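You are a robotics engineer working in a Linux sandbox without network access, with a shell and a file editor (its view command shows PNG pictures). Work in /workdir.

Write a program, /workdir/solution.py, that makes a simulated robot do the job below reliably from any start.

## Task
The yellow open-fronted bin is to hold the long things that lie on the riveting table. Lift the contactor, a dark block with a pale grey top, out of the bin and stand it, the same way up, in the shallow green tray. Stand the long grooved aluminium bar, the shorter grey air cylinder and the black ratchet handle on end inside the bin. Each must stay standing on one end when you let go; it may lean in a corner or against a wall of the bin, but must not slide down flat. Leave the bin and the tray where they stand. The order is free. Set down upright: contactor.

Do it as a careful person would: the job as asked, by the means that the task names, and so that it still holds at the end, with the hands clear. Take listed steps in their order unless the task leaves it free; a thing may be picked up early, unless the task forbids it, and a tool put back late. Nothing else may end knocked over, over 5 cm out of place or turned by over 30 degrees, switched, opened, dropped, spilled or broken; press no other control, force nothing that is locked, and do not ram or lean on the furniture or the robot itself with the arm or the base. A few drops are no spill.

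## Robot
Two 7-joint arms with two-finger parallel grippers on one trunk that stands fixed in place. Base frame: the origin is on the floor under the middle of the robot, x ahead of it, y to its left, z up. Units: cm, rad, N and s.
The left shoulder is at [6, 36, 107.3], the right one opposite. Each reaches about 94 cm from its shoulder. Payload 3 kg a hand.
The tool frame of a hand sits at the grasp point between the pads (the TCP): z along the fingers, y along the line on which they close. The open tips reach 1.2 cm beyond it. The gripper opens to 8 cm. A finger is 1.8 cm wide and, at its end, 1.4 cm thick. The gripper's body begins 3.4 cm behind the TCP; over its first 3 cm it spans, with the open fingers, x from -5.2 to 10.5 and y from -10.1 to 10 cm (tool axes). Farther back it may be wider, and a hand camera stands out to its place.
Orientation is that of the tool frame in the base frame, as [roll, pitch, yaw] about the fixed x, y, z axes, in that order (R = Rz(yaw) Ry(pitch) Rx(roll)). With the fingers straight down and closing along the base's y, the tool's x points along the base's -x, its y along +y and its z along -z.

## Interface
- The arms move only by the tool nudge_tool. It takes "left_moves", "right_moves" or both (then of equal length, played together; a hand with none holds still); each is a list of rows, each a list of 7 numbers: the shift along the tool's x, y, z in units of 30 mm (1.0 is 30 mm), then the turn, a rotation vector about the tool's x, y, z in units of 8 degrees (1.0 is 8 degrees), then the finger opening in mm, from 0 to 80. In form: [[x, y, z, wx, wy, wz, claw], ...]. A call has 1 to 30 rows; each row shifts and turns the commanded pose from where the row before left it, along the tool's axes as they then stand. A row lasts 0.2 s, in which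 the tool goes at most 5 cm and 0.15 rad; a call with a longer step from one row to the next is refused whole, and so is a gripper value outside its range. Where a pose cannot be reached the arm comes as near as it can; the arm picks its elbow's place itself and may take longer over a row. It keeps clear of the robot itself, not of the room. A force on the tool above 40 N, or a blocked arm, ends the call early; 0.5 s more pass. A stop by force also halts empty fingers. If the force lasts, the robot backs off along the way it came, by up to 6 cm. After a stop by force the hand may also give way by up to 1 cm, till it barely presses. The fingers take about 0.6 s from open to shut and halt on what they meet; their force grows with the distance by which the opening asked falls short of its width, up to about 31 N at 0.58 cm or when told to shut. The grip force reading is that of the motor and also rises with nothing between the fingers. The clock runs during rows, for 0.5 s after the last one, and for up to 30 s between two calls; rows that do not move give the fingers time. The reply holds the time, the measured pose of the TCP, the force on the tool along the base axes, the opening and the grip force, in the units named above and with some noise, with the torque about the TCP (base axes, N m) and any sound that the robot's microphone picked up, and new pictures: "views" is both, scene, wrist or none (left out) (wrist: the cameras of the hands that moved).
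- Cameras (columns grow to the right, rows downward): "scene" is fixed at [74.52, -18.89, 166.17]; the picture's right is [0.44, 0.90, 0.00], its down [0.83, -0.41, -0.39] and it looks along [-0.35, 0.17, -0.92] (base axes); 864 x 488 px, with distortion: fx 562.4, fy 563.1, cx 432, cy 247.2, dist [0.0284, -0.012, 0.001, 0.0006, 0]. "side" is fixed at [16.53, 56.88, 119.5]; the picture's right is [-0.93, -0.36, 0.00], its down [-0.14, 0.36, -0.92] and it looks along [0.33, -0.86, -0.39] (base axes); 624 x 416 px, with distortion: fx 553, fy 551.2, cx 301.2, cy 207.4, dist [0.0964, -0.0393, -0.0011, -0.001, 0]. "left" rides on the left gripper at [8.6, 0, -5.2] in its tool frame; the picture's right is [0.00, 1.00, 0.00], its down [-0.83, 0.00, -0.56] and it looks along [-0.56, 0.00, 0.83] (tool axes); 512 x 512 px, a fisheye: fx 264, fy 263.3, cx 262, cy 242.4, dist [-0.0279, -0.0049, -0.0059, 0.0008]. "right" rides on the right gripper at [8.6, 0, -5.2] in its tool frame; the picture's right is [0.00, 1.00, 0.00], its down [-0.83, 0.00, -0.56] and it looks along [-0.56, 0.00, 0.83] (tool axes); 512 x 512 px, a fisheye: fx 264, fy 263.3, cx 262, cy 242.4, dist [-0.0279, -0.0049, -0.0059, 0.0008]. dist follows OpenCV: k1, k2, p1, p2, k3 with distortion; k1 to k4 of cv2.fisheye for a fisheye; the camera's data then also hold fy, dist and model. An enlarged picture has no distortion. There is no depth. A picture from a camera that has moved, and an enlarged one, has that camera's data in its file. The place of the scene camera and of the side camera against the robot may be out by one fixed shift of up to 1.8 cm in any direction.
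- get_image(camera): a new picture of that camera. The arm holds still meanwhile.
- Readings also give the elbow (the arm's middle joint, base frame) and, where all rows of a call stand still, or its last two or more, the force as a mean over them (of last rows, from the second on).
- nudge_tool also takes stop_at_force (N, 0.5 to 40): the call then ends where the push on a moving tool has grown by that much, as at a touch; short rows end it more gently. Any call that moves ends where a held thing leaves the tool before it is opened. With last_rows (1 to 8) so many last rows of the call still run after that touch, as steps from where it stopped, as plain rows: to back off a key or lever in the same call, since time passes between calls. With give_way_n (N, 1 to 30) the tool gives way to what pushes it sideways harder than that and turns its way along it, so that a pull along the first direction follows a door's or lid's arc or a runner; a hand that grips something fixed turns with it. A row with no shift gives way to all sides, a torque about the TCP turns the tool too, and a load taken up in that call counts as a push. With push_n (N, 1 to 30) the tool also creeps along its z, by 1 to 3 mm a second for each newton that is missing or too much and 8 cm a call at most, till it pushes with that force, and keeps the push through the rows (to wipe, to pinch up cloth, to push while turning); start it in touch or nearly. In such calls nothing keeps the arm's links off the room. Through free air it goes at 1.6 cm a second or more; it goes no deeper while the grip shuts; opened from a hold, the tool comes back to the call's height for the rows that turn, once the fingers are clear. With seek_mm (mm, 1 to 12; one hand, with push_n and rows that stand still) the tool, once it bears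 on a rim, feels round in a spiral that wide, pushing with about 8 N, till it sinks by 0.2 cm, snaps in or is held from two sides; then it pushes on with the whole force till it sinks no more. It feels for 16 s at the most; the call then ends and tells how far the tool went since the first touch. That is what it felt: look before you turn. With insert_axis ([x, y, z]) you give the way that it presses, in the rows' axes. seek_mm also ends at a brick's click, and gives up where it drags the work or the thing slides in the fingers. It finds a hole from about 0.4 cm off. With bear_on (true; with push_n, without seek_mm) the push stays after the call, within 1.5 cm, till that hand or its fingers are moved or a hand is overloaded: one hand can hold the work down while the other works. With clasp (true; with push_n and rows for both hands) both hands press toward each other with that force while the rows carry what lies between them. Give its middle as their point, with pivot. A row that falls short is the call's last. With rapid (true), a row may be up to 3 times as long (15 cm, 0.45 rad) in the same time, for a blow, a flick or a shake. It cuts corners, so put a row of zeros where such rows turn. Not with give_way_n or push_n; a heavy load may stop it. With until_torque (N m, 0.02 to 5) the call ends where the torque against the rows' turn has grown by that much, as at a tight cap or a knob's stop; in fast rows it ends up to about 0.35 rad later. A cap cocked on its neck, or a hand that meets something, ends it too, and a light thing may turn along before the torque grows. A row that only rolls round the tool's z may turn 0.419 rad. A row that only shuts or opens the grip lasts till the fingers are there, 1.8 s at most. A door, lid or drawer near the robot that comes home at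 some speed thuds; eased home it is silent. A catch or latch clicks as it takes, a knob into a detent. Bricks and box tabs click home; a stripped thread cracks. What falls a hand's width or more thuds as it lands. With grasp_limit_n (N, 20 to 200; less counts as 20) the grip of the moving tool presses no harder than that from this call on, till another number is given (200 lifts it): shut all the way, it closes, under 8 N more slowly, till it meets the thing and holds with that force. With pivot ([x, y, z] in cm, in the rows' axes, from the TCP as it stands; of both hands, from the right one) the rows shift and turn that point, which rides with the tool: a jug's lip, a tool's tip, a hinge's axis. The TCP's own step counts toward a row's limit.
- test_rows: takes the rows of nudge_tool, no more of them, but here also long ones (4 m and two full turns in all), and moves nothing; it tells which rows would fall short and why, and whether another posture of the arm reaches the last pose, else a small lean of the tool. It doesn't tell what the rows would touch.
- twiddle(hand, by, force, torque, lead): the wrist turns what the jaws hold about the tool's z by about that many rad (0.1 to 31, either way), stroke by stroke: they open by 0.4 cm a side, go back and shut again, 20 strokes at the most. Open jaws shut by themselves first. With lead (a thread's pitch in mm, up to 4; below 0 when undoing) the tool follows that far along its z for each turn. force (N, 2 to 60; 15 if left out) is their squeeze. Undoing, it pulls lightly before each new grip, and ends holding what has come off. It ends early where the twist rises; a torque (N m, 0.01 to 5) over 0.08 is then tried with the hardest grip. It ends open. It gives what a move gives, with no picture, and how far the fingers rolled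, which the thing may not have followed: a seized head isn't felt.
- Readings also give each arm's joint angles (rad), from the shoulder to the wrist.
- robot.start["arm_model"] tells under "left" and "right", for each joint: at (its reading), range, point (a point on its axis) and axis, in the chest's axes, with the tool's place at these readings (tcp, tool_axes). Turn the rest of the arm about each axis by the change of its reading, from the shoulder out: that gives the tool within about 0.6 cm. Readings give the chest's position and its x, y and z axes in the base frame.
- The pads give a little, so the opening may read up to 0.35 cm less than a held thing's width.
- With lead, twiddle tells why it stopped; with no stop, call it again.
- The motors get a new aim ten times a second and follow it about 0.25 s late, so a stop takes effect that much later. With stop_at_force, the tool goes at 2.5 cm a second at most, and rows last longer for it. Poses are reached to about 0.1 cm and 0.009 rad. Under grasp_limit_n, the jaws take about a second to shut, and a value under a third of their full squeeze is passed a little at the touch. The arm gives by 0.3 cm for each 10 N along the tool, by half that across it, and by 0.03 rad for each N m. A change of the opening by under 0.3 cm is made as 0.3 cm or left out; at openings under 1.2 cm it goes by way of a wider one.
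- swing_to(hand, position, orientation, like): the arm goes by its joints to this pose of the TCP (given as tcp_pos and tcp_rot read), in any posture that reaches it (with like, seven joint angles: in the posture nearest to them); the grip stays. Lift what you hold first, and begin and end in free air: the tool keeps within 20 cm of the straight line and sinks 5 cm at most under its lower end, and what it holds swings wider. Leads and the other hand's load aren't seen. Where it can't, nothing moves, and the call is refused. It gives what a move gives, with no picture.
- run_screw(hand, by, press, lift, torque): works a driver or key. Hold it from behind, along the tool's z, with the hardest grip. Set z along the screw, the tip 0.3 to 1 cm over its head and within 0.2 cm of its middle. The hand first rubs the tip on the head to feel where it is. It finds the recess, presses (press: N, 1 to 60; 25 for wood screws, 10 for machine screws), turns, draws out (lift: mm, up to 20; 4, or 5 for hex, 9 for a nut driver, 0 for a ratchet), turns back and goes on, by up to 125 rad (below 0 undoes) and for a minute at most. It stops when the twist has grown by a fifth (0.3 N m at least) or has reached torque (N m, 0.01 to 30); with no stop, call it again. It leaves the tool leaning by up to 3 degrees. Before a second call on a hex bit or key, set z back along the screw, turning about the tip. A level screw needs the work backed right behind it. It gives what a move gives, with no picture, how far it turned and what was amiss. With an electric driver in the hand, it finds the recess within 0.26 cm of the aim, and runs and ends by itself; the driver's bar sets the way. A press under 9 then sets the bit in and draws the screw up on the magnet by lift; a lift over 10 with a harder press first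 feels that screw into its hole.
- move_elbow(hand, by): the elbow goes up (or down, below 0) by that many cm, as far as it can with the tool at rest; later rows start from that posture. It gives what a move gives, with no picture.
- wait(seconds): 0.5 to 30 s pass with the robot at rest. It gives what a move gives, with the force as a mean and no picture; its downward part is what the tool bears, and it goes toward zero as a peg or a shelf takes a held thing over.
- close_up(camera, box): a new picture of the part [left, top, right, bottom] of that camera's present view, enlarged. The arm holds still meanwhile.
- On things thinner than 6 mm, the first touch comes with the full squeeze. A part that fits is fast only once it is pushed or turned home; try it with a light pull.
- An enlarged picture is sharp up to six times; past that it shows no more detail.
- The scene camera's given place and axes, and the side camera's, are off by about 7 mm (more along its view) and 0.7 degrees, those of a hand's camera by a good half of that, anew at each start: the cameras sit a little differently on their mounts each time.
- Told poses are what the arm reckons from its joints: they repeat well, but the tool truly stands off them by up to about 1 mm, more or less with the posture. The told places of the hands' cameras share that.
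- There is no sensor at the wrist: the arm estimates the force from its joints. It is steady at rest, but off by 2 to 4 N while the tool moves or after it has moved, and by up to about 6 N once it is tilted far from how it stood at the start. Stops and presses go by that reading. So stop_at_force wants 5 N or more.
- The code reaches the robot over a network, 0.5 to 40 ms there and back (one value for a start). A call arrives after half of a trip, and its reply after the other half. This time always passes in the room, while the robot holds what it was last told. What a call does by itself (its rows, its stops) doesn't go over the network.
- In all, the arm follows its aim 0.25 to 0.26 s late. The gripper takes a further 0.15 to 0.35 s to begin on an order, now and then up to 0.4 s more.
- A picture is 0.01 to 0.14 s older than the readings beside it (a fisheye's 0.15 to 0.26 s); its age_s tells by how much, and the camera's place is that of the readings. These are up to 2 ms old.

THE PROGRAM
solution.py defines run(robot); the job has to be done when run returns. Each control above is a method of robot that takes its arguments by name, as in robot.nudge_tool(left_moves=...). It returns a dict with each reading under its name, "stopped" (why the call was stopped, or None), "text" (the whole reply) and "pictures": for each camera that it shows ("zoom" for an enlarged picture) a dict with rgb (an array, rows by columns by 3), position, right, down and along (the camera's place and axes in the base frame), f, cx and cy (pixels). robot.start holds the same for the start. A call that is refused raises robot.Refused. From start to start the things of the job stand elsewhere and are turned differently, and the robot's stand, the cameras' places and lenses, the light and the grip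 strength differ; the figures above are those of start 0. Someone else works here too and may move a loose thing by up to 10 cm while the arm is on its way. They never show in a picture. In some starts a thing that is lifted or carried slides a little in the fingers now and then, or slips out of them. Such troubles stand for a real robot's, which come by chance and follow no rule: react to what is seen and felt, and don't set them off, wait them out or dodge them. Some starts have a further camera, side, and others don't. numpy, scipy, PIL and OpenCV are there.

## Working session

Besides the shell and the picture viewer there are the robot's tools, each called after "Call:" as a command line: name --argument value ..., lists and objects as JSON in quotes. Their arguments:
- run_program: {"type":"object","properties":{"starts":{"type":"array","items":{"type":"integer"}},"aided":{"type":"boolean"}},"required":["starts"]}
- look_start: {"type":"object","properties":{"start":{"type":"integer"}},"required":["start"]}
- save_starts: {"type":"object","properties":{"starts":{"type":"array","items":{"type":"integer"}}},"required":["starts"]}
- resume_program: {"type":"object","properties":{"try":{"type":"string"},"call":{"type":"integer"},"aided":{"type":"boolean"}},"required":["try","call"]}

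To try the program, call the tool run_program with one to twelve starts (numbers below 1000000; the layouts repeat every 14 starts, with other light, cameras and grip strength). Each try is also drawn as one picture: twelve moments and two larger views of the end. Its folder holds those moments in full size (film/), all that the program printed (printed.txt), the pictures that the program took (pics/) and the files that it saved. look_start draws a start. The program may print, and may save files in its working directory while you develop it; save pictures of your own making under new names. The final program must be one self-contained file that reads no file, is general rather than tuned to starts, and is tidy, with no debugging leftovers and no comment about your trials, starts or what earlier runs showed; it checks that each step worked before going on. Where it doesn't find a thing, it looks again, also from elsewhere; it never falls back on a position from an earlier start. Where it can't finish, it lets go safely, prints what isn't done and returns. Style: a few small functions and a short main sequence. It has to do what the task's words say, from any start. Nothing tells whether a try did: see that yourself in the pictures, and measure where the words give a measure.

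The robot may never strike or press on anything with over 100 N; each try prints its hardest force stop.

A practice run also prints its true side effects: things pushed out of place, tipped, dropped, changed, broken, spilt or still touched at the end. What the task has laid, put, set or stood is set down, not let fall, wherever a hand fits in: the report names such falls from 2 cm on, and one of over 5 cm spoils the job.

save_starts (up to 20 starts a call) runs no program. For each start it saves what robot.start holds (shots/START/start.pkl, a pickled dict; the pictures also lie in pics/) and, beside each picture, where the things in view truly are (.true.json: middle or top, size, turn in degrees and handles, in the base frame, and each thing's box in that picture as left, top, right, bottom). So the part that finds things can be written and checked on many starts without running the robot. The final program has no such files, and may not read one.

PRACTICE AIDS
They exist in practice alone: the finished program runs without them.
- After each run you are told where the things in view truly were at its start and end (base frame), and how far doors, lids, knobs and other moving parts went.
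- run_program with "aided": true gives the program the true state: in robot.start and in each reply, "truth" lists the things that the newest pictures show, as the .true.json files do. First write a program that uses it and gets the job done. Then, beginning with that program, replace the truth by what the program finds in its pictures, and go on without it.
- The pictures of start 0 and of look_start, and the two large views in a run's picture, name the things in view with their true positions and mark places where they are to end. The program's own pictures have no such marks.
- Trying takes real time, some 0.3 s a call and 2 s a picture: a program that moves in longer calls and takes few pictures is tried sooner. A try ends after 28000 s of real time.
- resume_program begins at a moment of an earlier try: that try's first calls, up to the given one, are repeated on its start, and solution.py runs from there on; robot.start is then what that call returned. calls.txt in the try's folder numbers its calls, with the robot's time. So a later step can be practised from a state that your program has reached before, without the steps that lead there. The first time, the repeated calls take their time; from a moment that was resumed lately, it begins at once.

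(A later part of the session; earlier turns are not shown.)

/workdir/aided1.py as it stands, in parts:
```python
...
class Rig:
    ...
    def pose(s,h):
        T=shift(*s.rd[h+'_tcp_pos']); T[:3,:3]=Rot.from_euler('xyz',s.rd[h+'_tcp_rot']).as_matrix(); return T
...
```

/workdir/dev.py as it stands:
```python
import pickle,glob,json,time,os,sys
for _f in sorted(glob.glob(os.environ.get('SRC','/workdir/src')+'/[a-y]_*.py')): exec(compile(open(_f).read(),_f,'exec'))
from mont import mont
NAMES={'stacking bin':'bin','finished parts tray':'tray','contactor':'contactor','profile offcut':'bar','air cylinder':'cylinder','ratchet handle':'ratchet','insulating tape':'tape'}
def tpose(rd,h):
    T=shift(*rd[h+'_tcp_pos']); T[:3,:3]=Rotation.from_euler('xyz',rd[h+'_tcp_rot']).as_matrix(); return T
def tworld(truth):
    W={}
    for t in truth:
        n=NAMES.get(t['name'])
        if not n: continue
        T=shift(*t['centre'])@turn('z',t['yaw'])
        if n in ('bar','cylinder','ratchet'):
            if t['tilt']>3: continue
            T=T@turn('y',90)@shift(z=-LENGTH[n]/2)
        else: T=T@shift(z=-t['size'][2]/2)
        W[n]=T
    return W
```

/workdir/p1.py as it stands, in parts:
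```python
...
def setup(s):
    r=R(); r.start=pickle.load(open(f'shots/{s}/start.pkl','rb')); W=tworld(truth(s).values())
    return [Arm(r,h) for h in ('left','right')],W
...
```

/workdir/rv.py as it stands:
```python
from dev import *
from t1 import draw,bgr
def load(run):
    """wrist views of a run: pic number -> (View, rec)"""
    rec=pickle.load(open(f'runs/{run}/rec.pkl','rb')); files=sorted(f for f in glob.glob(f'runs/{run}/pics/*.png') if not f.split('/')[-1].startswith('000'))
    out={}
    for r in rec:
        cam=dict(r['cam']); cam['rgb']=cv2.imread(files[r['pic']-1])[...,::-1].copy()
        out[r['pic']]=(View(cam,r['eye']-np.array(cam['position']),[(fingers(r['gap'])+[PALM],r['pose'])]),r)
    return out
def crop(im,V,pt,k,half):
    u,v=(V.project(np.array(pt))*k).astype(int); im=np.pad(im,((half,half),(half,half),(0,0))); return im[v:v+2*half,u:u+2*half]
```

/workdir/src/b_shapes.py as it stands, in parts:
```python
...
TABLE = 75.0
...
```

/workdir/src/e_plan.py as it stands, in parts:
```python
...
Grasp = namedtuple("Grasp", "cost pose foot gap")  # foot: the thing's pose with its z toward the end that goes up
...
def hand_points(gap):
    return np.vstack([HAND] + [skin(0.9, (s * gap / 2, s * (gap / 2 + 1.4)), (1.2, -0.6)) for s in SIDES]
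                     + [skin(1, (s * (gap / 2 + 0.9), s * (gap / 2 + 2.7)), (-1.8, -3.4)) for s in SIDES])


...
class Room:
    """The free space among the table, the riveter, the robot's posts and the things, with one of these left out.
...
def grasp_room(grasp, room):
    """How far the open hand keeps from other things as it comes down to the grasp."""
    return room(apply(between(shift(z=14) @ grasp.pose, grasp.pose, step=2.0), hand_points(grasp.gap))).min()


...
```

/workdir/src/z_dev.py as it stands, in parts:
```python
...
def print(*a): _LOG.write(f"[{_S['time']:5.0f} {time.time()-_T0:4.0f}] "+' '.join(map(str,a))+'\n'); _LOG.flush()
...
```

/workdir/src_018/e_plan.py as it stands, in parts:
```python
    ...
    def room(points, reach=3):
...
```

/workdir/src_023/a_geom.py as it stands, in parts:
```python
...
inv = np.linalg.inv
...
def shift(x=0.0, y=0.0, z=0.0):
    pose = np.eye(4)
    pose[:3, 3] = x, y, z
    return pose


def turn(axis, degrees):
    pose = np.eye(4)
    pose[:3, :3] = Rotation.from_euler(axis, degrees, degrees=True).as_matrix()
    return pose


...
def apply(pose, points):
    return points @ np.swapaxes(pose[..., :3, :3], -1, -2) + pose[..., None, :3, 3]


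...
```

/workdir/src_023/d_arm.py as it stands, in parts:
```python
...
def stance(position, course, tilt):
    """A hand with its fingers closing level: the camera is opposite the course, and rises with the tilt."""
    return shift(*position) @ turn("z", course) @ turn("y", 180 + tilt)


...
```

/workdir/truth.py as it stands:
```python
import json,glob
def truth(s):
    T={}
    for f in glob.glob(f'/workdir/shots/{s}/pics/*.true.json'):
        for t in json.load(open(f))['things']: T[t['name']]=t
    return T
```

```bash
cd /workdir; cat > t8.py <<'E'
from rv import *
from p1 import setup
V=load('023_start3'); n='ratchet'; arms,_=setup(3)
W=dict(V[34][1]['things']); room=Room(W,n)
T=shift(64.5,2.2,78.2)@turn('z',47)@turn('y',90-16)@shift(z=-7.85)
print(apply(inv(W['bin'])@T,np.array([(0,0,0),(0,0,15.7)])).round(1))
o=[]
for along,flip,tilt,aside,yaw in itertools.product((1.5,3,5,7),(0,180),(0,20,-20,35,-35,50,-50),(0,-1.7,1.7),(0,)):
    p=(T@shift(z=along))[:3,3]; p[2]=max(p[2],TABLE+1.9)
    g=Grasp(0,stance(p,47+flip+yaw,tilt)@shift(y=aside),T,5.5+2.5*(aside!=0))
    f=room(apply(np.array([g.pose@shift(z=-k) for k in (0,2,4,6,8)]),hand_points(g.gap))).min()
    if f>0: o.append((along,flip,tilt,aside,round(float(f),1),round(float(grasp_room(g,room)),1)))
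print(o)
E
python3 t8.py
```

```text
[[ 12.9 -10.6   1. ]
 [ 12.3   4.5   5.4]]
[(1.5, 0, 0, 1.7, 0.0, 0.0), (1.5, 180, 0, -1.7, 0.0, 0.0), (1.5, 180, 50, 1.7, 0.0, 0.0), (3, 0, 0, 1.7, 0.1, 0.1), (3, 180, 0, -1.7, 0.1, 0.1), (5, 0, -20, 1.7, 0.0, -0.1), (5, 0, -35, 1.7, 0.0, 0.1), (5, 180, 20, -1.7, 0.0, -0.1), (5, 180, 35, -1.7, 0.0, 0.1), (7, 0, -20, -1.7, 0.0, -0.3), (7, 180, 20, 1.7, 0.0, -0.3), (7, 180, 50, -1.7, 0.0, -0.0)]
```

```bash
cd /workdir && wc -l src/*.py && cat build.sh && cat src/a_geom.py src/b_shapes.py
```

```text
   53 src/a_geom.py
  120 src/b_shapes.py
  153 src/c_vision.py
  148 src/d_arm.py
  356 src/e_plan.py
  170 src/f_cell.py
  141 src/g_job.py
   69 src/z_dev.py
 1210 total
#!/bin/bash
cat src/[a-y]_*.py > solution.py
[ "$1" = dev ] && cat src/z_dev.py >> solution.py
python3 -m py_compile solution.py && wc -l solution.py
import itertools
from collections import namedtuple
from functools import cache, cached_property, partial

import cv2
import numpy as np
from scipy.spatial import ConvexHull
from scipy.spatial.transform import Rotation

inv = np.linalg.inv
norm = np.linalg.norm


# ---------------------------------------------------------------- poses (4 x 4, cm and degrees)

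def shift(x=0.0, y=0.0, z=0.0):
    pose = np.eye(4)
    pose[:3, 3] = x, y, z
    return pose


def turn(axis, degrees):
    pose = np.eye(4)
    pose[:3, :3] = Rotation.from_euler(axis, degrees, degrees=True).as_matrix()
    return pose


def spin(axis, degrees):
    """One turn about the axis for each of the angles."""
    poses = np.tile(np.eye(4), (len(degrees), 1, 1))
    poses[:, :3, :3] = Rotation.from_rotvec(np.outer(degrees, axis), degrees=True).as_matrix()
    return poses


def apply(pose, points):
    return points @ np.swapaxes(pose[..., :3, :3], -1, -2) + pose[..., None, :3, 3]


def rotvec(pose):
    return Rotation.from_matrix(pose[..., :3, :3]).as_rotvec(degrees=True)


def heading(vector):
    return np.degrees(np.arctan2(vector[1], vector[0]))


def apart(a, b):
    """Distance and angle between two poses."""
    return norm(a[:3, 3] - b[:3, 3]), norm(rotvec(inv(a) @ b))


def near(a, b, distance, angle):
    return bool(np.all(np.less(apart(a, b), (distance, angle))))


# ---------------------------------------------------------------- shapes

class Part:
    """A convex piece. tone: 1 has the thing's tint, -1 its opposite, 0 plain edges, None nothing to see.
    weight: how much its edges count in a picture."""

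    def __init__(self, corners, tone=0, weight=1):
        self.corners, self.tone, self.weight = np.array(corners, float), tone, weight
        hull = ConvexHull(self.corners)
        self.planes = np.unique(hull.equations.round(5), axis=0)
        samples = []
        for i, j in itertools.combinations(range(len(hull.simplices)), 2):
            shared = np.intersect1d(hull.simplices[i], hull.simplices[j])
            faces = hull.equations[[i, j], :3]
            if len(shared) == 2 and faces[0] @ faces[1] < 0.999:
                a, b = self.corners[shared]
                count = int(np.ceil(norm(b - a) / 0.6))
                samples += [(a + (b - a) * (k + 0.5) / count, (b - a) / count, *faces) for k in range(count)]
        self.edges = np.array(samples)  # point, step along the edge, normals of its two faces

    def distance(self, points):
        return (self.planes[:, :3] @ points.T + self.planes[:, 3:]).max(0)

    def hides(self, points, eye):
        near = points @ self.planes[:, :3].T + self.planes[:, 3] + 0.03
        far = self.planes[:, :3] @ eye + self.planes[:, 3] + 0.03
        cut = near / (near - far + 1e-12)
        return np.where(far < near, cut, 0).max(1).clip(0) < np.where(far >= near, cut, 1).min(1).clip(None, 1)


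def span(value):
    return value if isinstance(value, tuple) else (-value, value)


def box(x, y, z, *look):
    return Part(list(itertools.product(span(x), span(y), span(z))), *look)


def prism(axis, ends, outline, *look):
    return Part([np.insert(np.array(corner, float), axis, end) for corner in outline for end in span(ends)], *look)


def circle(radius, a=0.0, b=0.0):
    return [(a + radius * np.cos(t), b + radius * np.sin(t)) for t in np.arange(12) * np.pi / 6]


def octagon(a, b, bevel):
    (a0, a1), (b0, b1) = span(a), span(b)
    return ([(u, v) for u in (a0, a1) for v in (b0 + bevel, b1 - bevel)]
            + [(u, v) for u in (a0 + bevel, a1 - bevel) for v in (b0, b1)])


def fingers(gap):
    parts = []
    for s in (-1, 1):
        def across(*outline):
            return [(s * (gap / 2 + y), z) for y, z in outline]
        parts += [prism(0, 0.87, across((0.15, -0.46), (0.15, 1.05), (0.85, 1.05), (0.85, -0.46)), -1),
                  prism(0, 0.9, across((0.85, -0.46), (0.85, 1.15), (1.36, 1.15), (1.36, -0.46)), 1),
                  prism(0, 1.0, across((0.83, -0.46), (1.36, -0.46), (2.6, -2.15), (1.8, -2.15)), 1),
                  prism(0, 1.05, across((1.2, -2.15), (2.65, -2.1), (2.65, -3.4), (1.2, -3.4)), None)]
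    return parts


SIDES = (-1, 1)
CHEEK = ((-11, 0), (-11, 5.2), (-5.5, 12.5), (11, 12.5), (11, 0))
# Origins lie under the middle of the foot. The bin opens toward its -y; a long thing's length is its z.
SHAPES = {
    "bin": [prism(0, (7.25 * s, 7.6 * s), CHEEK, 1) for s in SIDES]
    + [box((7.25 * s, 7.95 * s), (-5.5, 11), (11.3, 12.5), 1) for s in SIDES]
    + [box(7.6, (10.6, 11), (0, 12.5), 1), box(7.6, (-11, -10.6), (0, 5.2), 1), box(7.6, 11, (0, 0.4), None)],
    "tray": [box(7.9, (5.2 * s, 5.9 * s), (3.0, 3.7), 1) for s in SIDES]
    + [box((7.2 * s, 7.9 * s), 5.9, (3.0, 3.7), 1) for s in SIDES]
    + [box(7.6, (5.2 * s, 5.6 * s), (0, 3.0), None) for s in SIDES]
    + [box((7.2 * s, 7.6 * s), 5.6, (0, 3.0), None) for s in SIDES] + [box(7.6, 5.6, (0, 0.3), None)],
    "tape": [prism(2, (0, 1.8), circle(3.1), 1)],
    "contactor": [box(2.15, 3.5, (0, 4.8), None), prism(1, 1.68, octagon(2.2, (4.5, 7.25), 0.25), 1)]
    + [prism(2, (4.8, 4.9), circle(0.3, x, 2.65 * s), 1) for x in (-1.45, -0.48, 0.48, 1.45) for s in SIDES],
    "bar": [box((0.4 * a, 1.5 * a), (0.41 * b, 1.46 * b), (0, 17.8), 1) for a in SIDES for b in SIDES]
    + [box(0.6, 0.6, (0, 17.8))],
    "cylinder": [box(1.4, 1.4, (0, 0.8)), prism(2, (0.8, 8.5), octagon(1.27, 1.27, 0.25)), box(1.4, 1.4, (8.5, 9.3)),
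                 prism(2, (9.3, 11.9), circle(0.3), -1, 3), prism(2, (10.9, 11.4), circle(0.6), -1, 3)]
    + [prism(1, (2.05, 2.85), circle(0.47, 0, z), 1, 1.5) for z in (0.45, 8.8)],
    "ratchet": [prism(0, 1.1, octagon(1.28, (0.05, 7.95), 0.55), 1), box(0.45, 0.56, (7.9, 13.5), 1),
                prism(0, 1.1, circle(1.15, 0, 14.4), 1)],
}
DARK, PALE = (-0.33,) * 3, (0.33,) * 3
TINTS = {"bin": (0.5, 0.3, -0.8), "tray": (-1.0, 1.4, -0.4), "tape": (0.8, -0.5, -0.3), "contactor": (0, 0.3, 0.7),
         "bar": PALE, "cylinder": DARK, "ratchet": DARK}
LENGTH = {"contactor": 7.2, "bar": 17.8, "cylinder": 12.0, "ratchet": 15.7}
BALANCE = {"contactor": 3.3, "bar": 8.9, "cylinder": 4.7, "ratchet": 5.8}
LYING = {"bar": ((0, 1.5),), "ratchet": ((0, 1.1),),  # roll, height of the axis
         "cylinder": ((0, 1.4), (180, 1.4), (90, 1.4))}
PALM = box(2.2, 10.2, (-11, -3.4), None)
LONG = ("bar", "ratchet", "cylinder")
TABLE = 75.0


def centre_of(name, pose):
    return (pose @ shift(z=LENGTH.get(name, 0) / 2))[:3, 3]


def upright(pose):
    return pose[2, 2] > 0.7


def resting(name, fallen):
    """The ways in which a thing rests on the table, with its middle over the origin. A fallen one may rest any way."""
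    standing = [shift(z=TABLE + 0.3 * (name == "contactor"))]
    lying = [shift(z=TABLE + height) @ turn("y", 90) @ turn("z", roll) @ shift(z=-LENGTH[name] / 2)
             for roll, height in LYING.get(name, ())]
    return standing + lying if fallen else lying if name in LONG else standing


BOUNDS = {name: box(*zip(corners.min(0), corners.max(0)))
          for name, corners in ((name, np.vstack([part.corners for part in parts])) for name, parts in SHAPES.items())}
RELEASE = {"contactor": 5.6, "bar": 5.2, "cylinder": 6.7, "ratchet": 4.6, "tape": 8.0}
TIPPING = {"bar": 9.0, "cylinder": 17.0, "ratchet": 11.0}  # the slant beyond which a standing thing falls over
```

```bash
cd /workdir && cat src/c_vision.py
```

```text
# ---------------------------------------------------------------- seeing

def blur(image, sigma):
    return cv2.GaussianBlur(image, (0, 0), sigma)


def edge_field(image, tint, grain):
    """Four channels: the edges' direction as a doubled angle, and the rise of the tint along x and y."""
    smooth = np.log(blur(image, grain) + 12)
    gx, gy = (cv2.Sobel(smooth, -1, dx, 1 - dx, scale=grain / 8) for dx in (1, 0))
    tx, ty = gx @ np.float32(tint), gy @ np.float32(tint)
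    plain = blur((gx ** 2 + gy ** 2).sum(2), 2.5 * grain) + 3 * 0.02 ** 2
    tinted = np.sqrt(blur(tx ** 2 + ty ** 2, 2.5 * grain) + 0.04 ** 2)
    return np.dstack([(gx ** 2 - gy ** 2).sum(2) / plain, 2 * (gx * gy).sum(2) / plain, tx / tinted, ty / tinted])


def edge_code(step, side):
    """What edge_field reads on an edge that runs along step, with the tint on the given side."""
    x, y = np.moveaxis(step / (norm(step, axis=-1, keepdims=True) + 1e-9), -1, 0)
    return np.stack([y * y - x * x, -2 * x * y, side * y, -side * x], -1)


def outline(parts, pose, eye, blockers=()):
    """The pieces of edge that the eye sees: their middles, steps, tinted sides and weights."""
    shown = [part for part in parts if part.tone is not None]
    point, step, face_a, face_b = np.concatenate([part.edges for part in shown]).transpose(1, 0, 2)
    tone, stress = np.concatenate([np.tile((part.tone, part.weight), (len(part.edges), 1)) for part in shown]).T
    own_eye = apply(inv(pose), eye)[0]
    ray = (own_eye - point) / norm(own_eye - point, axis=1, keepdims=True)
    a, b = (face_a * ray).sum(1) > 0, (face_b * ray).sum(1) > 0
    seen = (a != b) | (a & b & ((face_a * face_b).sum(1) < 0.6))
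    across = np.cross(step, ray)
    weight = norm(across, axis=1)
    side = np.sign((across * (face_a + face_b)).sum(1)) * (a != b)
    beyond = point + 0.1 * across * (side / (weight + 1e-9))[:, None] - 30 * ray
    for part in parts:
        seen &= ~part.hides(point + 0.04 * (face_a + face_b), own_eye)
        tone = tone * ~(part.hides(beyond, own_eye) & (tone == part.tone))
    for others, place in blockers:
        for part in others:
            seen &= ~part.hides(apply(inv(place) @ pose, point), apply(inv(place), eye)[0])
    point, step, side, weight, across, stress = (values[seen] for values in (point, step, side * tone, weight, across, stress))
    alike = (across @ across.T / (np.outer(weight, weight) + 1e-9)) ** 2 @ weight
    return point, step, side, stress * weight * np.sqrt(weight.sum() / (alike + 3))


class View:
    """A picture with its camera. error is the camera's true place less the told one."""

    def __init__(self, picture, error=(0, 0, 0), blockers=()):
        self.camera, self.blockers, self.fields = picture, list(blockers), {}
        self.image = picture["rgb"].astype(np.float32)
        self.axes = np.array([picture["right"], picture["down"], picture["along"]])
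        self.eye = np.array(picture["position"]) + error

    def project(self, points):
        camera = self.camera
        x, y, z = np.moveaxis((points - self.eye) @ self.axes.T, -1, 0)
        k = camera.get("dist", np.zeros(5))
        if camera.get("model") == "fisheye":
            radius = np.hypot(x, y) + 1e-9
            angle = np.arctan2(radius, z)
            scale = np.where(angle < 1.05, angle * np.polyval([*k[3::-1], 1], angle ** 2), 9) / radius
            u, v = x * scale, y * scale
        else:
            x, y = x / z.clip(1), y / z.clip(1)
            r2 = (x * x + y * y).clip(0, 2)
            scale = np.polyval([k[4], k[1], k[0], 1], r2)
            u = x * scale + 2 * k[2] * x * y + k[3] * (r2 + 2 * x * x)
            v = y * scale + 2 * k[3] * x * y + k[2] * (r2 + 2 * y * y)
        return np.float32(np.stack([camera["f"] * u + camera["cx"], camera.get("fy", camera["f"]) * v + camera["cy"]], -1))

    def shows(self, points):
        pixels = self.project(points)
        return ((pixels > 2) & (pixels < np.array(self.image.shape[1::-1]) - 3)).all(-1)

    def field(self, tint, grain, spread):
        if (tint, grain) not in self.fields:
            self.fields[tint, grain] = edge_field(self.image, tint, grain)
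        return blur(self.fields[tint, grain], spread) if spread > 0.5 else self.fields[tint, grain]

    def fit(self, parts, tint, pose, moves, reach, blockers=()):
        """Shift and turn the pose, by moves(offsets), till the shape lies on the picture's edges. Returns how well
        it does so, which is less for a partly hidden shape, and the pose."""
        scale = self.camera["f"] / norm(apply(pose, np.mean([part.corners.mean(0) for part in parts], 0)) - self.eye)
        grain = max(0.8, round(0.07 * scale, 1))
        offsets = np.array(list(itertools.product(np.linspace(-1, 1, 5), repeat=3)))
        for level in itertools.count():
            if level % 2 == 0:
                point, step, side, weight = outline(parts, pose, self.eye, [*self.blockers, *blockers])
                weight = weight * self.shows(apply(pose, point))
                if weight.sum() < 3:
                    return 0.0, pose
            poses = moves(pose, offsets * reach)
            start, end = self.project(apply(poses, point - step / 2)), self.project(apply(poses, point + step / 2))
            read = cv2.remap(self.field(tint, grain, 0.2 * reach * scale), (start + end) / 2, None, cv2.INTER_LINEAR)
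            scores = (read * edge_code(end - start, side)).sum(2) @ weight / (weight @ (1 + abs(side)) + 5)
            pose, reach = poses[scores.argmax()], reach * 0.55
            if reach < 0.06:
                return scores.max() * np.sqrt(weight.sum() / outline(parts, pose, self.eye)[3].sum()), pose

    def search(self, name, rest, centre, reach, count):
        """Likely poses of a thing that rests like this somewhere round centre, the best first."""
        cell, half = 0.3, 48
        corners = apply(rest, np.concatenate([part.corners for part in SHAPES[name] if part.tone is not None]))
        level = corners[:, 2].max() - 0.5
        line = np.arange(-reach - half * cell, reach + half * cell, cell)
        ground = np.stack(np.broadcast_arrays(centre[0] + line, centre[1] + line[:, None], level), -1)
        flat = cv2.remap(self.image, self.project(ground), None, cv2.INTER_LINEAR, borderMode=cv2.BORDER_REPLICATE)
        field = cv2.split(blur(edge_field(flat, TINTS[name], 0.7), 0.8) * self.shows(ground)[..., None].astype("f"))
        point, step, side, weight = outline(SHAPES[name], rest, np.array([0.0, 0.0, 5000.0]))
        weight = weight * (apply(rest, point)[:, 2] > level - 2.4)
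        found = []
        for yaw in range(0, 360, 5):
            pose = turn("z", yaw) @ rest
            column, row = np.round(apply(pose, point)[:, :2] / cell).astype(int).T + half
            kernel = np.zeros((2 * half + 1, 2 * half + 1, 4), np.float32)
            np.add.at(kernel, (row, column), edge_code((step @ pose[:3, :3].T)[:, :2], -side) * weight[:, None])
            score = sum(cv2.filter2D(f, -1, k) for f, k in zip(field, cv2.split(kernel)) if k.any())
            score = score[half:-half, half:-half].copy()
            for _ in range(3):
                _, best, _, (i, j) = cv2.minMaxLoc(score)
                cv2.circle(score, (i, j), 10, 0, -1)
                found.append((best, shift(*ground[j + half, i + half, :2]) @ pose))
        poses = []
        for _, pose in sorted(found, key=lambda item: -item[0]):
            if len(poses) < count and all(apart(pose, other)[0] > 2.5 or apart(pose, other)[1] > 25 for other in poses):
                poses.append(pose)
        return poses


def shifting(pose, offsets):
    steps = np.tile(np.eye(4), (len(offsets), 1, 1))
    steps[:, :3, 3] = offsets
    return pose @ steps


def sliding(name):
    """The moves of a thing on level ground."""
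    def moves(pose, offsets):
        middle = shift(*centre_of(name, pose))
        return shifting(middle, offsets * (1, 1, 0)) @ spin((0, 0, 1), 7 * offsets[:, 2]) @ inv(middle) @ pose
    return moves


def slipping(hand):
    """The moves of a long thing between the pads of this hand: round the pads, across and lengthwise."""
    def moves(pose, offsets):
        turned = spin((0, 1, 0), 7 * offsets[:, 0]) @ inv(hand) @ pose
        return hand @ shifting(np.eye(4), offsets * (0, 0.4, 0)) @ shifting(turned, offsets * (0, 0, 1))
    return moves
```

```bash
cd /workdir && cat src/d_arm.py src/e_plan.py
```

```text
# ---------------------------------------------------------------- the arms

class Trouble(Exception):
    """A step did not go as it should."""


def stance(position, course, tilt):
    """A hand with its fingers closing level: the camera is opposite the course, and rises with the tilt."""
    return shift(*position) @ turn("z", course) @ turn("y", 180 + tilt)


def course_of(hand):
    return heading(hand[:3, 1]) - 90


def raised(pose, height):
    return shift(z=height - pose[2, 3]) @ pose


def between(start, end, pivot=(0, 0, 0), step=3.0, long_way=False):
    """Hand poses after start, up to end, that take the pivot along a straight line."""
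    yaw = (course_of(end) - course_of(start) + 180) % 360 - 180
    yaw -= 360 * np.sign(yaw) * long_way
    tilt = rotvec(inv(start) @ turn("z", -yaw) @ end)
    a, b = apply(start, np.array(pivot)), apply(end, np.array(pivot))
    angle = np.hypot(yaw, norm(tilt))
    count = int(max((norm(b - a) + np.radians(angle) * norm(pivot)) / step, angle / 6.5)) + 1
    share = np.arange(1, count + 1) / count
    poses = spin((0, 0, yaw), share) @ start @ spin(tilt, share)
    poses[:, :3, 3] = a + share[:, None] * (b - a) - poses[:, :3, :3] @ pivot
    return poses


class Arm:
    """One arm: its readings, its geometry and its moves."""

    def __init__(self, robot, side):
        self.robot, self.side, self.model, self.tried = robot, side, robot.start["arm_model"][side], []
        self.sign = 1 if side == "left" else -1
        self.low, self.high = np.transpose(self.model["range"])
        self.chest = shift(*robot.start["chest position"])
        self.chest[:3, :3] = np.transpose(robot.start["chest axes"])
        self.tool = shift(*self.model["tcp"])
        self.tool[:3, :3] = np.transpose(self.model["tool_axes"])
        self.read(robot.start)
        self.calibrate(robot.start["pictures"][side])
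        self.shoulder = apply(self.chest, np.array(self.model["point"][0]))[0]
        self.home, self.ready = (self.reach(self.joints[None], stance((x, y * self.sign, 108), yaw * self.sign, 0), 40)[0][0]
                                 for x, y, yaw in ((33, 52, 30), (38, 10, -40)))

    def read(self, reply):
        self.pose = shift(*reply[self.side + "_tcp_pos"])
        self.pose[:3, :3] = Rotation.from_euler("xyz", reply[self.side + "_tcp_rot"]).as_matrix()
        self.joints = np.array(reply[self.side + "_joint angles"])
        self.gap = reply[self.side + "_finger_gap"]
        return reply["stopped"]

    def chain(self, postures):
        """The hand's pose and the joints' points and axes in each posture."""
        frame, points, axes = np.tile(self.chest, (len(postures), 1, 1)), [], []
        for point, axis, angle in zip(self.model["point"], self.model["axis"], (postures - self.model["at"]).T):
            frame = frame @ shift(*point)
            points.append(frame[:, :3, 3])
            axes.append(frame[:, :3, :3] @ axis)
            frame = frame @ spin(axis, np.degrees(angle)) @ inv(shift(*point))
        return frame @ self.tool, np.stack(points, 1), np.stack(axes, 1)

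    def reach(self, postures, target, rounds):
        """Bring each posture to the target with the least turning, as the arm does. Also tells which got there."""
        for _ in range(rounds):
            hand, points, axes = self.chain(postures)
            miss = np.c_[(target - hand)[:, :3, 3] / 50, np.radians(rotvec(target @ inv(hand)))]
            effect = np.concatenate([np.cross(axes, hand[:, None, :3, 3] - points) / 50, axes], 2)
            step = (effect @ np.linalg.solve(effect.swapaxes(1, 2) @ effect + 1e-3 * np.eye(6), miss[..., None]))[..., 0]
            postures = np.clip(postures + step / (norm(step, axis=1, keepdims=True) / 0.5).clip(1), self.low, self.high)
        return postures, norm(miss, axis=1) < 0.02

    def spans(self, pose):
        return norm((pose @ shift(z=-21))[:3, 3] - self.shoulder) < 80.5

    def postures(self, target):
        """A spread of postures with the hand at the target."""
        spread = np.random.default_rng(0).uniform(-1, 1, (40, 7)) * (1.2, 0.5, 1.4, 0.5, 1.2, 0.7, 2.8)
        postures, there = self.reach(spread + (0, 0.2, 0, 1.9, 0, 1.0, -0.8), target, 25)
        return postures[there]

    def links(self, postures):
        """Middles of balls that cover the forearm and the wrist."""
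        hand, points, _ = self.chain(postures)
        behind = apply(hand, np.array([(0, 0, -16), (0, 0, -22)]))
        return np.concatenate([behind, np.linspace(points[:, 3], points[:, 4], 5, axis=1)], 1)

    def follow(self, postures, path, room):
        """Where each posture ends along the path, and how hard the way is for it (infinite where it fails)."""
        trail, strain = [], np.zeros(len(postures))
        for pose in path:
            postures, there = self.reach(postures, pose, 6 if room.lenient else 2)
            slack = np.minimum(postures - self.low, self.high - postures).min(1).clip(None, postures[:, 3] - 0.45)
            strain = np.maximum(strain, np.where(there & (slack > 0.09 - 0.06 * room.lenient), 0.3 / slack.clip(0.01), np.inf))
            trail.append(postures)
            if np.isinf(strain).all():
                return postures, strain
        balls = self.links(np.concatenate(trail))
        free = room(balls, 11).reshape(len(path), len(postures), -1).min((0, 2)) - 6
        return postures, np.where(free > 0, strain + 0.3 * (4 - free).clip(0), np.inf)

    def play(self, path, gap, **options):
        """Move through the poses. Returns why the arm stopped, if it did."""
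        for first in range(0, len(path), 30):
            poses = np.concatenate([[self.pose], path[first:first + 30]])
            steps = inv(poses[:-1]) @ poses[1:]
            rows = np.c_[steps[:, :3, 3] / 3, rotvec(steps) / 8, np.full(len(steps), 10 * min(gap, 8))]
            stopped = self.read(self.robot.nudge_tool(**{self.side + "_moves": rows.tolist()}, **options))
            if stopped:
                return stopped
            if not near(self.pose, poses[-1], 0.8, 2):
                return "the arm fell short"

    def move(self, target, gap, step=3.0, **options):
        stopped = self.play(between(self.pose, target, step=step), gap, **options)
        if stopped:
            raise Trouble(stopped)

    def grip(self, gap):
        self.play([self.pose] * 3, gap)

    def swing(self, posture):
        """Turn the joints to the posture, in stages short enough to stay on the straight way."""
        stages = int(np.ceil(abs(posture - self.joints).max() / 1.3 - 0.02))
        for like in np.linspace(self.joints, posture, stages + 1)[1:]:
            hand = self.chain(like[None])[0][0]
            angles = Rotation.from_matrix(hand[:3, :3]).as_euler("xyz")
            stopped = self.read(self.robot.swing_to(hand=self.side, position=hand[:3, 3].tolist(),
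                                                    orientation=angles.tolist(), like=like.tolist()))
            if stopped:
                raise Trouble(stopped)

    def calibrate(self, picture):
        """Find where the hand's camera truly sits, from the open fingers in its picture."""
        score, seen = View(picture).fit(fingers(self.gap), PALE, self.pose, shifting, 1.3)
        self.camera_error = -(inv(self.pose) @ seen)[:3, 3] * (score > 0.6)

    def view(self):
        reply = self.robot.get_image(camera=self.side)
        return View(reply["pictures"][self.side], self.pose[:3, :3] @ self.camera_error,
                    [(fingers(self.gap) + [PALM], self.pose)])


# ---------------------------------------------------------------- planning

Grasp = namedtuple("Grasp", "cost pose foot gap")  # foot: the thing's pose with its z toward the end that goes up
Way = namedtuple("Way", "cost index carry place")
Plan = namedtuple("Plan", "cost name arm posture grasp grasps places final")

HOVER = TABLE + 27
END_GRIPS = {"bar": ((0, 15.6, 44), (0.6, 15.6, 33), (1, 16.3, 46), (1.2, 15.6, 22)),  # cost, distance from the foot, tilt
             "ratchet": ((0, 12.0, 46), (2, 14.4, 44), (2.5, 14.4, 33)),
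             "cylinder": ((0, 7.2, 42), (0.6, 7.2, 33), (1.2, 7.2, 24))}
STANDS = {"bar": ((3.2, 5.6), (-3.2, 5.6)), "cylinder": ((0, -5.8),),  # in the bin's axes
          "ratchet": ((-3.2, 2.0), (3.2, 2.0), (-1.8, 0.2), (1.8, 0.2))}
# The riveter stands behind the bin. In the bin's axes: its base, its air regulator and its frame.
RIVETER = [box((-32, 56), (19, 90), (0, 10)), box((-15, 14), (19, 90), (0, 21)), box((-32, 56), (25, 90), (0, 100))]
POSTS = ((6, 36, 8, 114), (6, -36, 8, 114), (0, 0, 4, 200))  # the arms' columns and the mast: x, y, radius, top


def skin(x, y, z):
    """Points a centimetre apart over the faces of a box."""
    lines = [np.linspace(a, b, int(np.ceil(abs(b - a))) + 1) for a, b in map(span, (x, y, z))]
    points = np.stack(np.meshgrid(*lines, indexing="ij"), -1)
    outer = np.ones(points.shape[:3], bool)
    outer[1:-1, 1:-1, 1:-1] = False
    return points[outer]


HAND = np.vstack([skin(1.9, 10.2, (-3.4, -11)), skin((-5.3, -3.1), 1.6, (-4.6, -8.2)),
                  apply(shift(8.5, 0, -5.6) @ turn("y", -34), skin(1.3, 1.3, (0, -2.6))),
                  np.linspace((2.7, 0, -9), (8, 0, -7), 6), np.c_[circle(4.5), np.full(12, -11)],
                  np.c_[circle(8), np.full(12, -12.5)]])


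@cache
def hand_points(gap):
    return np.vstack([HAND] + [skin(0.9, (s * gap / 2, s * (gap / 2 + 1.4)), (1.2, -0.6)) for s in SIDES]
                     + [skin(1, (s * (gap / 2 + 0.9), s * (gap / 2 + 2.7)), (-1.8, -3.4)) for s in SIDES])


@cache
def thing_points(name):
    return np.concatenate([part.edges[::2, 0] for part in SHAPES[name]])


class Room:
    """The free space among the table, the riveter, the robot's posts and the things, with one of these left out.
    A plan is made with some margin to spare, and carried out in a lenient room."""

    def __init__(self, things, without=None, lenient=False):
        self.bin, self.lenient = things.get("bin"), lenient
        self.things = {name: pose for name, pose in things.items() if name != without}

    def __call__(self, points, reach=3):
        """How far the points keep from everything."""
        points = points.reshape(-1, 3)
        free = points[:, 2] - TABLE + 0.6
        for x, y, radius, top in POSTS:
            free = np.minimum(free, np.maximum(np.hypot(points[:, 0] - x, points[:, 1] - y) - radius, points[:, 2] - top))
        for name, pose in self.things.items():
            local = apply(inv(pose), points)
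            if name == "bin":
                free = np.min([free] + [part.distance(local) for part in RIVETER], 0)
            close = np.flatnonzero(BOUNDS[name].distance(local) < reach)
            if len(close):
                free[close] = np.min([free[close]] + [part.distance(local[close]) for part in SHAPES[name]], 0)
        return free + 0.12 * self.lenient

    @staticmethod
    def cells(points):
        return tuple(np.moveaxis((2 * points[..., :2] + 200).astype(int).clip(0, 499), -1, 0))

    @cached_property
    def relief(self):
        """A map, two cells to the centimetre, of the height at which a point passes safely over the things."""
        relief = np.full((500, 500), TABLE + 2.0, np.float32)
        for name, pose in self.things.items():
            points = apply(pose, thing_points(name))
            np.maximum.at(relief, self.cells(points), points[:, 2] + 2.1)
        return cv2.dilate(relief, cv2.getStructuringElement(cv2.MORPH_ELLIPSE, (7, 7)))

    def over(self, path, points, least):
        """The path raised, by even ramps, just so far that the hand's points pass over the things."""
        moved, index = apply(path, points), np.arange(len(path))
        needed = (self.relief[self.cells(moved)] - moved[..., 2]).max(1).clip(least)
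        lifts = (needed - 2.4 * abs(index - index[:, None])).max(1)
        return np.array([shift(z=lift) @ pose for lift, pose in zip(lifts, path)])

    def dropping(self, name):
        """The moves of a long thing that lies as low as it can on the table and across the other things."""
        along, slants = np.linspace(1, LENGTH[name] - 1, 12) - BALANCE[name], np.radians(np.arange(-40, 41))

        def moves(pose, offsets):
            poses = sliding(name)(pose, offsets) @ shift(z=BALANCE[name])
            ahead = poses[:, :3, 2] * (1, 1, 0) / norm(poses[:, :2, 2], axis=1, keepdims=True)
            below = self.relief[self.cells(poses[:, None, :3, 3] + along[:, None] * ahead[:, None])]
            heights = (below[:, None] - np.tan(slants)[:, None] * along).max(2) - 2.05 + LYING[name][0][1]
            lift = slants[heights.argmin(1)] - np.arcsin(poses[:, 2, 2])
            poses[:, :3, :3] = Rotation.from_rotvec(np.cross(ahead, (0, 0, 1)) * lift[:, None]).as_matrix() @ poses[:, :3, :3]
            poses[:, 2, 3] = heights.min(1)
            return poses @ shift(z=-BALANCE[name])
        return moves


def side_grasps(cost, foot, along, course, tilt, gap):
    """A grasp of a lying thing, and two more with the hand off to a side: the closing fingers draw the thing over."""
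    hand = stance(raised(foot @ shift(z=along), TABLE + 1.9)[:3, 3], course, tilt)
    yield Grasp(cost, hand, foot, gap)
    for aside in (-1.7, 1.7):
        yield Grasp(cost + 2, hand @ shift(y=aside), hand @ shift(y=aside) @ inv(hand) @ foot, gap + 2.5)


def end_grasps(name, pose):
    """Slanting grasps by the end that is to be the top, so that a quarter turn of the wrist stands the thing up."""
    for foot in [pose] + [pose @ shift(z=LENGTH[name]) @ turn("x", 180)] * (name == "bar"):
        for cost, along, tilt in END_GRIPS[name]:
            yield from side_grasps(cost, foot, along, heading(foot[:3, 2]), tilt, RELEASE[name] + 0.3)


def middle_grasps(name, pose):
    """Grasps from above near the balance point, to lay a long thing down elsewhere."""
    for flip, tilt, off in itertools.product((0, 180), (0, -25, 25), (0, -2, 2)):
        yield from side_grasps(abs(tilt) / 40 + abs(off) / 2, pose, BALANCE[name] + off, heading(pose[:3, 2]) + flip, tilt, 5.5)


def top_grasps(name, pose):
    """Grasps of a standing thing near its top."""
    grips = ([(cost, along, tilt - 90) for cost, along, tilt in END_GRIPS[name]] if name in LONG
             else [(abs(tilt - 6) / 25, 6.5, tilt) for tilt in (6, 2, 11, 22, -10, -22)])
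    for yaw, (cost, along, tilt) in itertools.product((0, 180, 90, 270), grips):
        yield Grasp(cost + yaw % 180 / 60, pose @ stance((0, 0, along), yaw, tilt), pose, RELEASE[name] + 0.4 + yaw % 180 / 90)


def round_grasps(name, pose):
    """Grasps of the roll of tape from above, across its outside."""
    foot = shift(*pose[:3, 3])
    return [Grasp(abs(tilt) / 25, foot @ stance((0, 0, 1.8), course, tilt), foot, RELEASE[name])
            for course in range(0, 360, 15) for tilt in (0, 20, -20, 35, -35)]


def final_grasps(name, pose):
    return list((top_grasps if upright(pose) else end_grasps)(name, pose))


def relay_grasps(name, pose):
    return list((top_grasps if upright(pose) else middle_grasps)(name, pose))


def final_places(name, things, held):
    """Hand poses that stand the held thing where it belongs, each with its cost."""
    level = turn("z", -course_of(inv(held))) @ inv(held)
    if name == "contactor":
        return [(np.hypot(x, y) / 3, things["tray"] @ shift(x, y, 0.3) @ turn("z", yaw) @ level)
                for x, y in ((0, 0), (-2.8, 0), (2.8, 0)) for yaw in range(0, 360, 30)]
    return [(abs(yaw) / 60, things["bin"] @ shift(x, y, 0.4) @ turn("z", 90 + yaw) @ level)
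            for x, y in STANDS[name] for yaw in (0, -20, 20, -40, 40, -65, 65)]


def leaning(name, held, places):
    """The places, and dearer ones at which the thing is set down a little aslant."""
    foot = shift(*held[:3, 3])
    return places + [(cost + 1 + 5 * abs(share), place @ foot @ turn("y", share * TIPPING[name]) @ inv(foot))
                     for cost, place in places for share in (-0.4, -0.2, 0.2, 0.4) if name in LONG]


def hover(arm, pose):
    """A pose high over the given one, drawn in toward the shoulder where the arm would be stretched."""
    wrist = (pose @ shift(z=-21))[:2, 3] - arm.shoulder[:2]
    return shift(*wrist * min(0, 71 / norm(wrist) - 1)) @ raised(pose, HOVER)


def through(start, *poses, **options):
    return np.concatenate([between(a, b, **options) for a, b in zip((start, *poses), poses)])


def approach(arm, grasp):
    return through(hover(arm, grasp), shift(z=10) @ grasp, grasp)


def leaving(arm, place, name):
    """The way back from a thing that the hand has let go of: out along the fingers, then up."""
    back = place @ shift(z=-4)
    return np.concatenate([between(place, back, step=1.0), through(back, shift(z=6) @ back, hover(arm, back))])


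def rising(start, held, angle):
    """The way on which a lying thing is raised by the angle while its foot stays at the table."""
    heel = (inv(start) @ raised(start @ held, TABLE))[:3, 3]
    return between(start, shift(z=0.3) @ start @ shift(*heel) @ turn("y", -angle) @ shift(*-heel), heel, 2.0)


def tracks(foot, goal, room):
    """Lines on the table for a foot on its way to the goal: into the bin over its low front, or straight. Each comes
    with the corner at which the hand has done its turning, and the least height."""
    (x, y, _), (goal_x, goal_y, _) = apply(inv(room.bin), np.array([foot, goal]))
    if abs(x) > 7.6 > abs(goal_x) and goal_y > -11:
        halts = apply(room.bin, np.array([(11 * np.sign(x), -14, 0)] * int(y > -13) + [(goal_x, -14, 0)]))
        yield from ((np.vstack([foot, halts, goal]), corner + 1, 0) for corner in range(len(halts) + 1))
    yield from ((np.array([foot, goal]), 1, least) for least in (0, 15))


def carrying(name, start, held, place, track, long_way, room):
    """A way from start to above the place that stays low, so that a thing that slips does not fall far. None if it
    is not clear."""
    (line, corner, least), foot = track, held[:3, 3]
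    marks = np.r_[0, norm(np.diff(line[:, :2], axis=0), axis=1).cumsum()]
    turning = between(start, shift(*line[0] - line[-1] + (marks[corner], 0, 0)) @ place, foot, 2.2, long_way)
    onward = np.arange(marks[-1], marks[corner], -2)[::-1]
    gone = np.r_[np.linspace(0, marks[corner], len(turning) + 1), onward]
    poses = np.array([start, *turning] + [place] * len(onward))
    poses[:, :3, 3] = np.c_[np.interp(gone, marks, line[:, 0]), np.interp(gone, marks, line[:, 1]), np.full(len(gone), TABLE)]
    poses[:, :3, 3] -= poses[:, :3, :3] @ foot
    hand, load = hand_points(4), apply(held, thing_points(name))
    across = room.over(poses, np.vstack([hand, load]), least)
    lift = between(start, across[0], step=2.0)
    path = np.concatenate([lift, across[1::2], between(across[-1], place)])
    if room(apply(shift(z=1) @ path, load)).min() > -0.1 and room(apply(path, hand)).min() > 0.35:
        return np.concatenate([lift, across[1:]])


def exposure(carry, held):
    """The cost of a way: its length, counted more where the thing is high."""
    return (2.5 + ((carry @ held)[:, 2, 3] - TABLE) ** 2 / 9).sum() / 130


def clear_places(name, held, places, room):
    """The places with room for the thing and the opened hand, the cheapest first."""
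    hand, options = hand_points(RELEASE[name]), []
    for cost, place in places:
        free = room(apply(np.array([place, place @ shift(z=-2), place @ shift(z=-4)]), hand)).min()
        if free > 0.35 and room(apply(shift(z=1.5) @ place @ held, thing_points(name))).min() > (1.45 if name in LONG else 0.9):
            options.append((cost + 1.5 * max(0, 1.5 - free), place))
    return sorted(options, key=lambda option: option[0])


def best_way(arm, postures, strain, name, start, held, places, room, limit=np.inf):
    """The easiest way, under the limit, on which one of the postures takes the held thing to one of the places."""
    best, foot = None, start @ held
    erects = places and foot[2, 2] < 0.3 < (places[0][1] @ held)[2, 2] and foot[2, 3] < TABLE + 2.5
    options = [(cost, place, track, long_way) for cost, place in places
               for track in tracks(foot[:3, 3], (place @ held)[:3, 3], room) for long_way in (False, True)
               if not long_way or abs((course_of(place) - course_of(start) + 180) % 360 - 180) > 60]
    for extra, angle in ((0, 90), (0.3, 70), (0.6, 35), (1.4, 0)) if erects else ((0, 0),):
        rise = rising(start, held, angle)
        if room(apply(rise, hand_points(4))).min() < 0.35:
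            continue
        risen, first = arm.follow(postures, rise, room)
        first = np.maximum(first, strain)
        for cost, place, track, long_way in options:
            if extra + cost + first.min() + 0.6 >= limit:
                break
            carry = carrying(name, rise[-1], held, place, track, long_way, room)
            total = np.inf if carry is None else extra + cost + exposure(carry, held)
            if total + first.min() < limit:
                path = np.concatenate([carry, between(carry[-1], place), leaving(arm, place, name)[3:]])
                total = total + np.maximum(first, arm.follow(risen, path, room)[1])
                if total.min() < limit:
                    best, limit = Way(total.min(), total.argmin(), np.concatenate([rise, carry]), place), total.min()
    return best


def grasp_room(grasp, room):
    """How far the open hand keeps from other things as it comes down to the grasp."""
    return room(apply(between(shift(z=14) @ grasp.pose, grasp.pose, step=2.0), hand_points(grasp.gap))).min()


def make_plan(arms, things, name, grasps, places, limit, final):
    """The easiest grasp, arm and posture, under the limit, from which the thing can be taken to one of its places."""
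    room, options, best = Room(things, name), [], None
    for grasp in grasps(name, things[name]):
        free = grasp_room(grasp, room)
        options += [(grasp.cost + 1.5 * max(0, 1.0 - free), grasp)] * bool(free > 0.35)
    for (cost, grasp), arm in itertools.product(sorted(options, key=lambda option: option[0]), arms):
        cost += 1.5 * sum(near(grasp.pose, pose, 1, 5) for pose in arm.tried)
        if cost + 1.2 > limit:
            continue
        held, high = inv(grasp.pose) @ grasp.foot, hover(arm, grasp.pose)
        goals = clear_places(name, held, [goal for goal in places(held) if arm.spans(goal[1])], room)
        postures = arm.postures(high) if goals and arm.spans(grasp.pose) else []
        if len(postures):
            low, strain = arm.follow(postures, approach(arm, grasp.pose), room)
            strain = strain + 0.05 * norm(postures - arm.home, axis=1)
            able = [i for i in np.flatnonzero(strain < limit) if swing_route(arm, arm.home, postures[i], things)]
            way = able and best_way(arm, low[able], strain[able], name, grasp.pose, held, goals, room, limit - cost)
            if way:
                limit = cost + way.cost
                best = Plan(limit, name, arm, postures[able[way.index]], grasp, grasps, places, final)
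    return best


def direct_plan(arms, things, name, limit=7.0):
    return make_plan(arms, things, name, final_grasps, partial(final_places, name, things), limit, True)


def good_spots(arms, things, name, ground):
    """Poses on the free table, within the points of ground, from which the thing has an easy way to its place."""
    room, hull, spots = Room(things, name), ConvexHull(ground).equations, []
    rest = raised(things[name], TABLE) if upright(things[name]) else things[name]
    rest = turn("z", -heading(rest[:3, 0 if upright(rest) else 2])) @ shift(*-centre_of(name, rest)[:2]) @ rest
    for x, y, yaw in itertools.product(range(-28, 50, 4), range(-17, 14, 4), range(0, 360, 30)):
        pose = things["bin"] @ shift(x, y, -TABLE) @ turn("z", 90 + yaw) @ rest
        if (hull @ (*(pose @ shift(z=BALANCE[name]))[:2, 3], 1)).max() < 0:
            grasp = final_grasps(name, pose)[0]
            free = min(room(apply(shift(z=2) @ pose, thing_points(name))).min(),
                       room(apply(shift(z=1) @ grasp.pose, hand_points(8))).min())
            if free > 1.5:
                spots.append((min(yaw, 360 - yaw) / 90 + apart(pose, things[name])[0] / 25 - min(free, 3) / 2, pose, grasp))
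    spots.sort(key=lambda spot: spot[0])
    tried = []
    for cost, pose, _ in spots:
        if len(tried) < 40 and not any(near(pose, other, 7, 20) for other in tried):
            tried.append(pose)
            plan = direct_plan(arms, {**things, name: pose}, name, 5.5)
            if plan:
                yield cost + plan.cost - 3, pose


def relay_plan(arms, things, name, ground):
    """A plan that only lays the thing down where it is easier to take."""
    def places(spots, held):
        return [(cost + 1.5, pose @ inv(held)) for cost, pose in spots]

    if any(arm.spans(grasp.pose) and grasp_room(grasp, Room(things, name)) > 0.35
           for grasp in relay_grasps(name, things[name]) for arm in arms):
        spots, plan = good_spots(arms, things, name, ground), None
        while not plan and (some := list(itertools.islice(spots, 4))):
            plan = make_plan(arms, things, name, relay_grasps, partial(places, some), 14, False)
        return plan


def restoring_plan(arms, things, spot):
    """A plan that takes the tape back to the spot."""
    return make_plan(arms, things, "tape", round_grasps, lambda held: [(0, shift(*spot) @ inv(held))], 14, False)


def next_plan(arms, things, left, ground):
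    """The contactor has to go first. The cylinder, which stands in front of the others, goes last if it can."""
    first = left[:1] if "contactor" in left else [name for name in left if name != "cylinder"] or left
    plans = itertools.chain((direct_plan(arms, things, name) for name in first),
                            (relay_plan(arms, things, name, ground) for name in first),
                            (direct_plan(arms, things, name, 14) for name in (left[:1] if "contactor" in left else left)),
                            (relay_plan(arms, things, name, ground) for name in left if name not in first))
    return next(filter(None, plans), None)


def swing_route(arm, start, end, things, detours=0):
    """Postures by which the arm gets from start to end in free air: straight, by way of a halt near the robot, or by
    one of so many detours."""
    room, strays = Room(things), np.random.default_rng(0).normal((start + arm.ready) / 2, 0.5, (detours, 7))
    strays = strays.clip(arm.low + 0.3, arm.high - 0.3)
    for route in [[end], [arm.ready, end], [arm.home, end]] + [[halt, arm.ready, end] for halt in strays]:
        postures = np.concatenate([np.linspace(a, b, 12) for a, b in zip([start] + route, route)])
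        spare = np.minimum(room(apply(arm.chain(postures)[0], HAND[::5]), 4).reshape(len(postures), -1).min(1) - 3,
                           room(arm.links(postures), 8).reshape(len(postures), -1).min(1) - 7)
        if spare.min() > min(0, spare[0] - 0.3):
            return route
```

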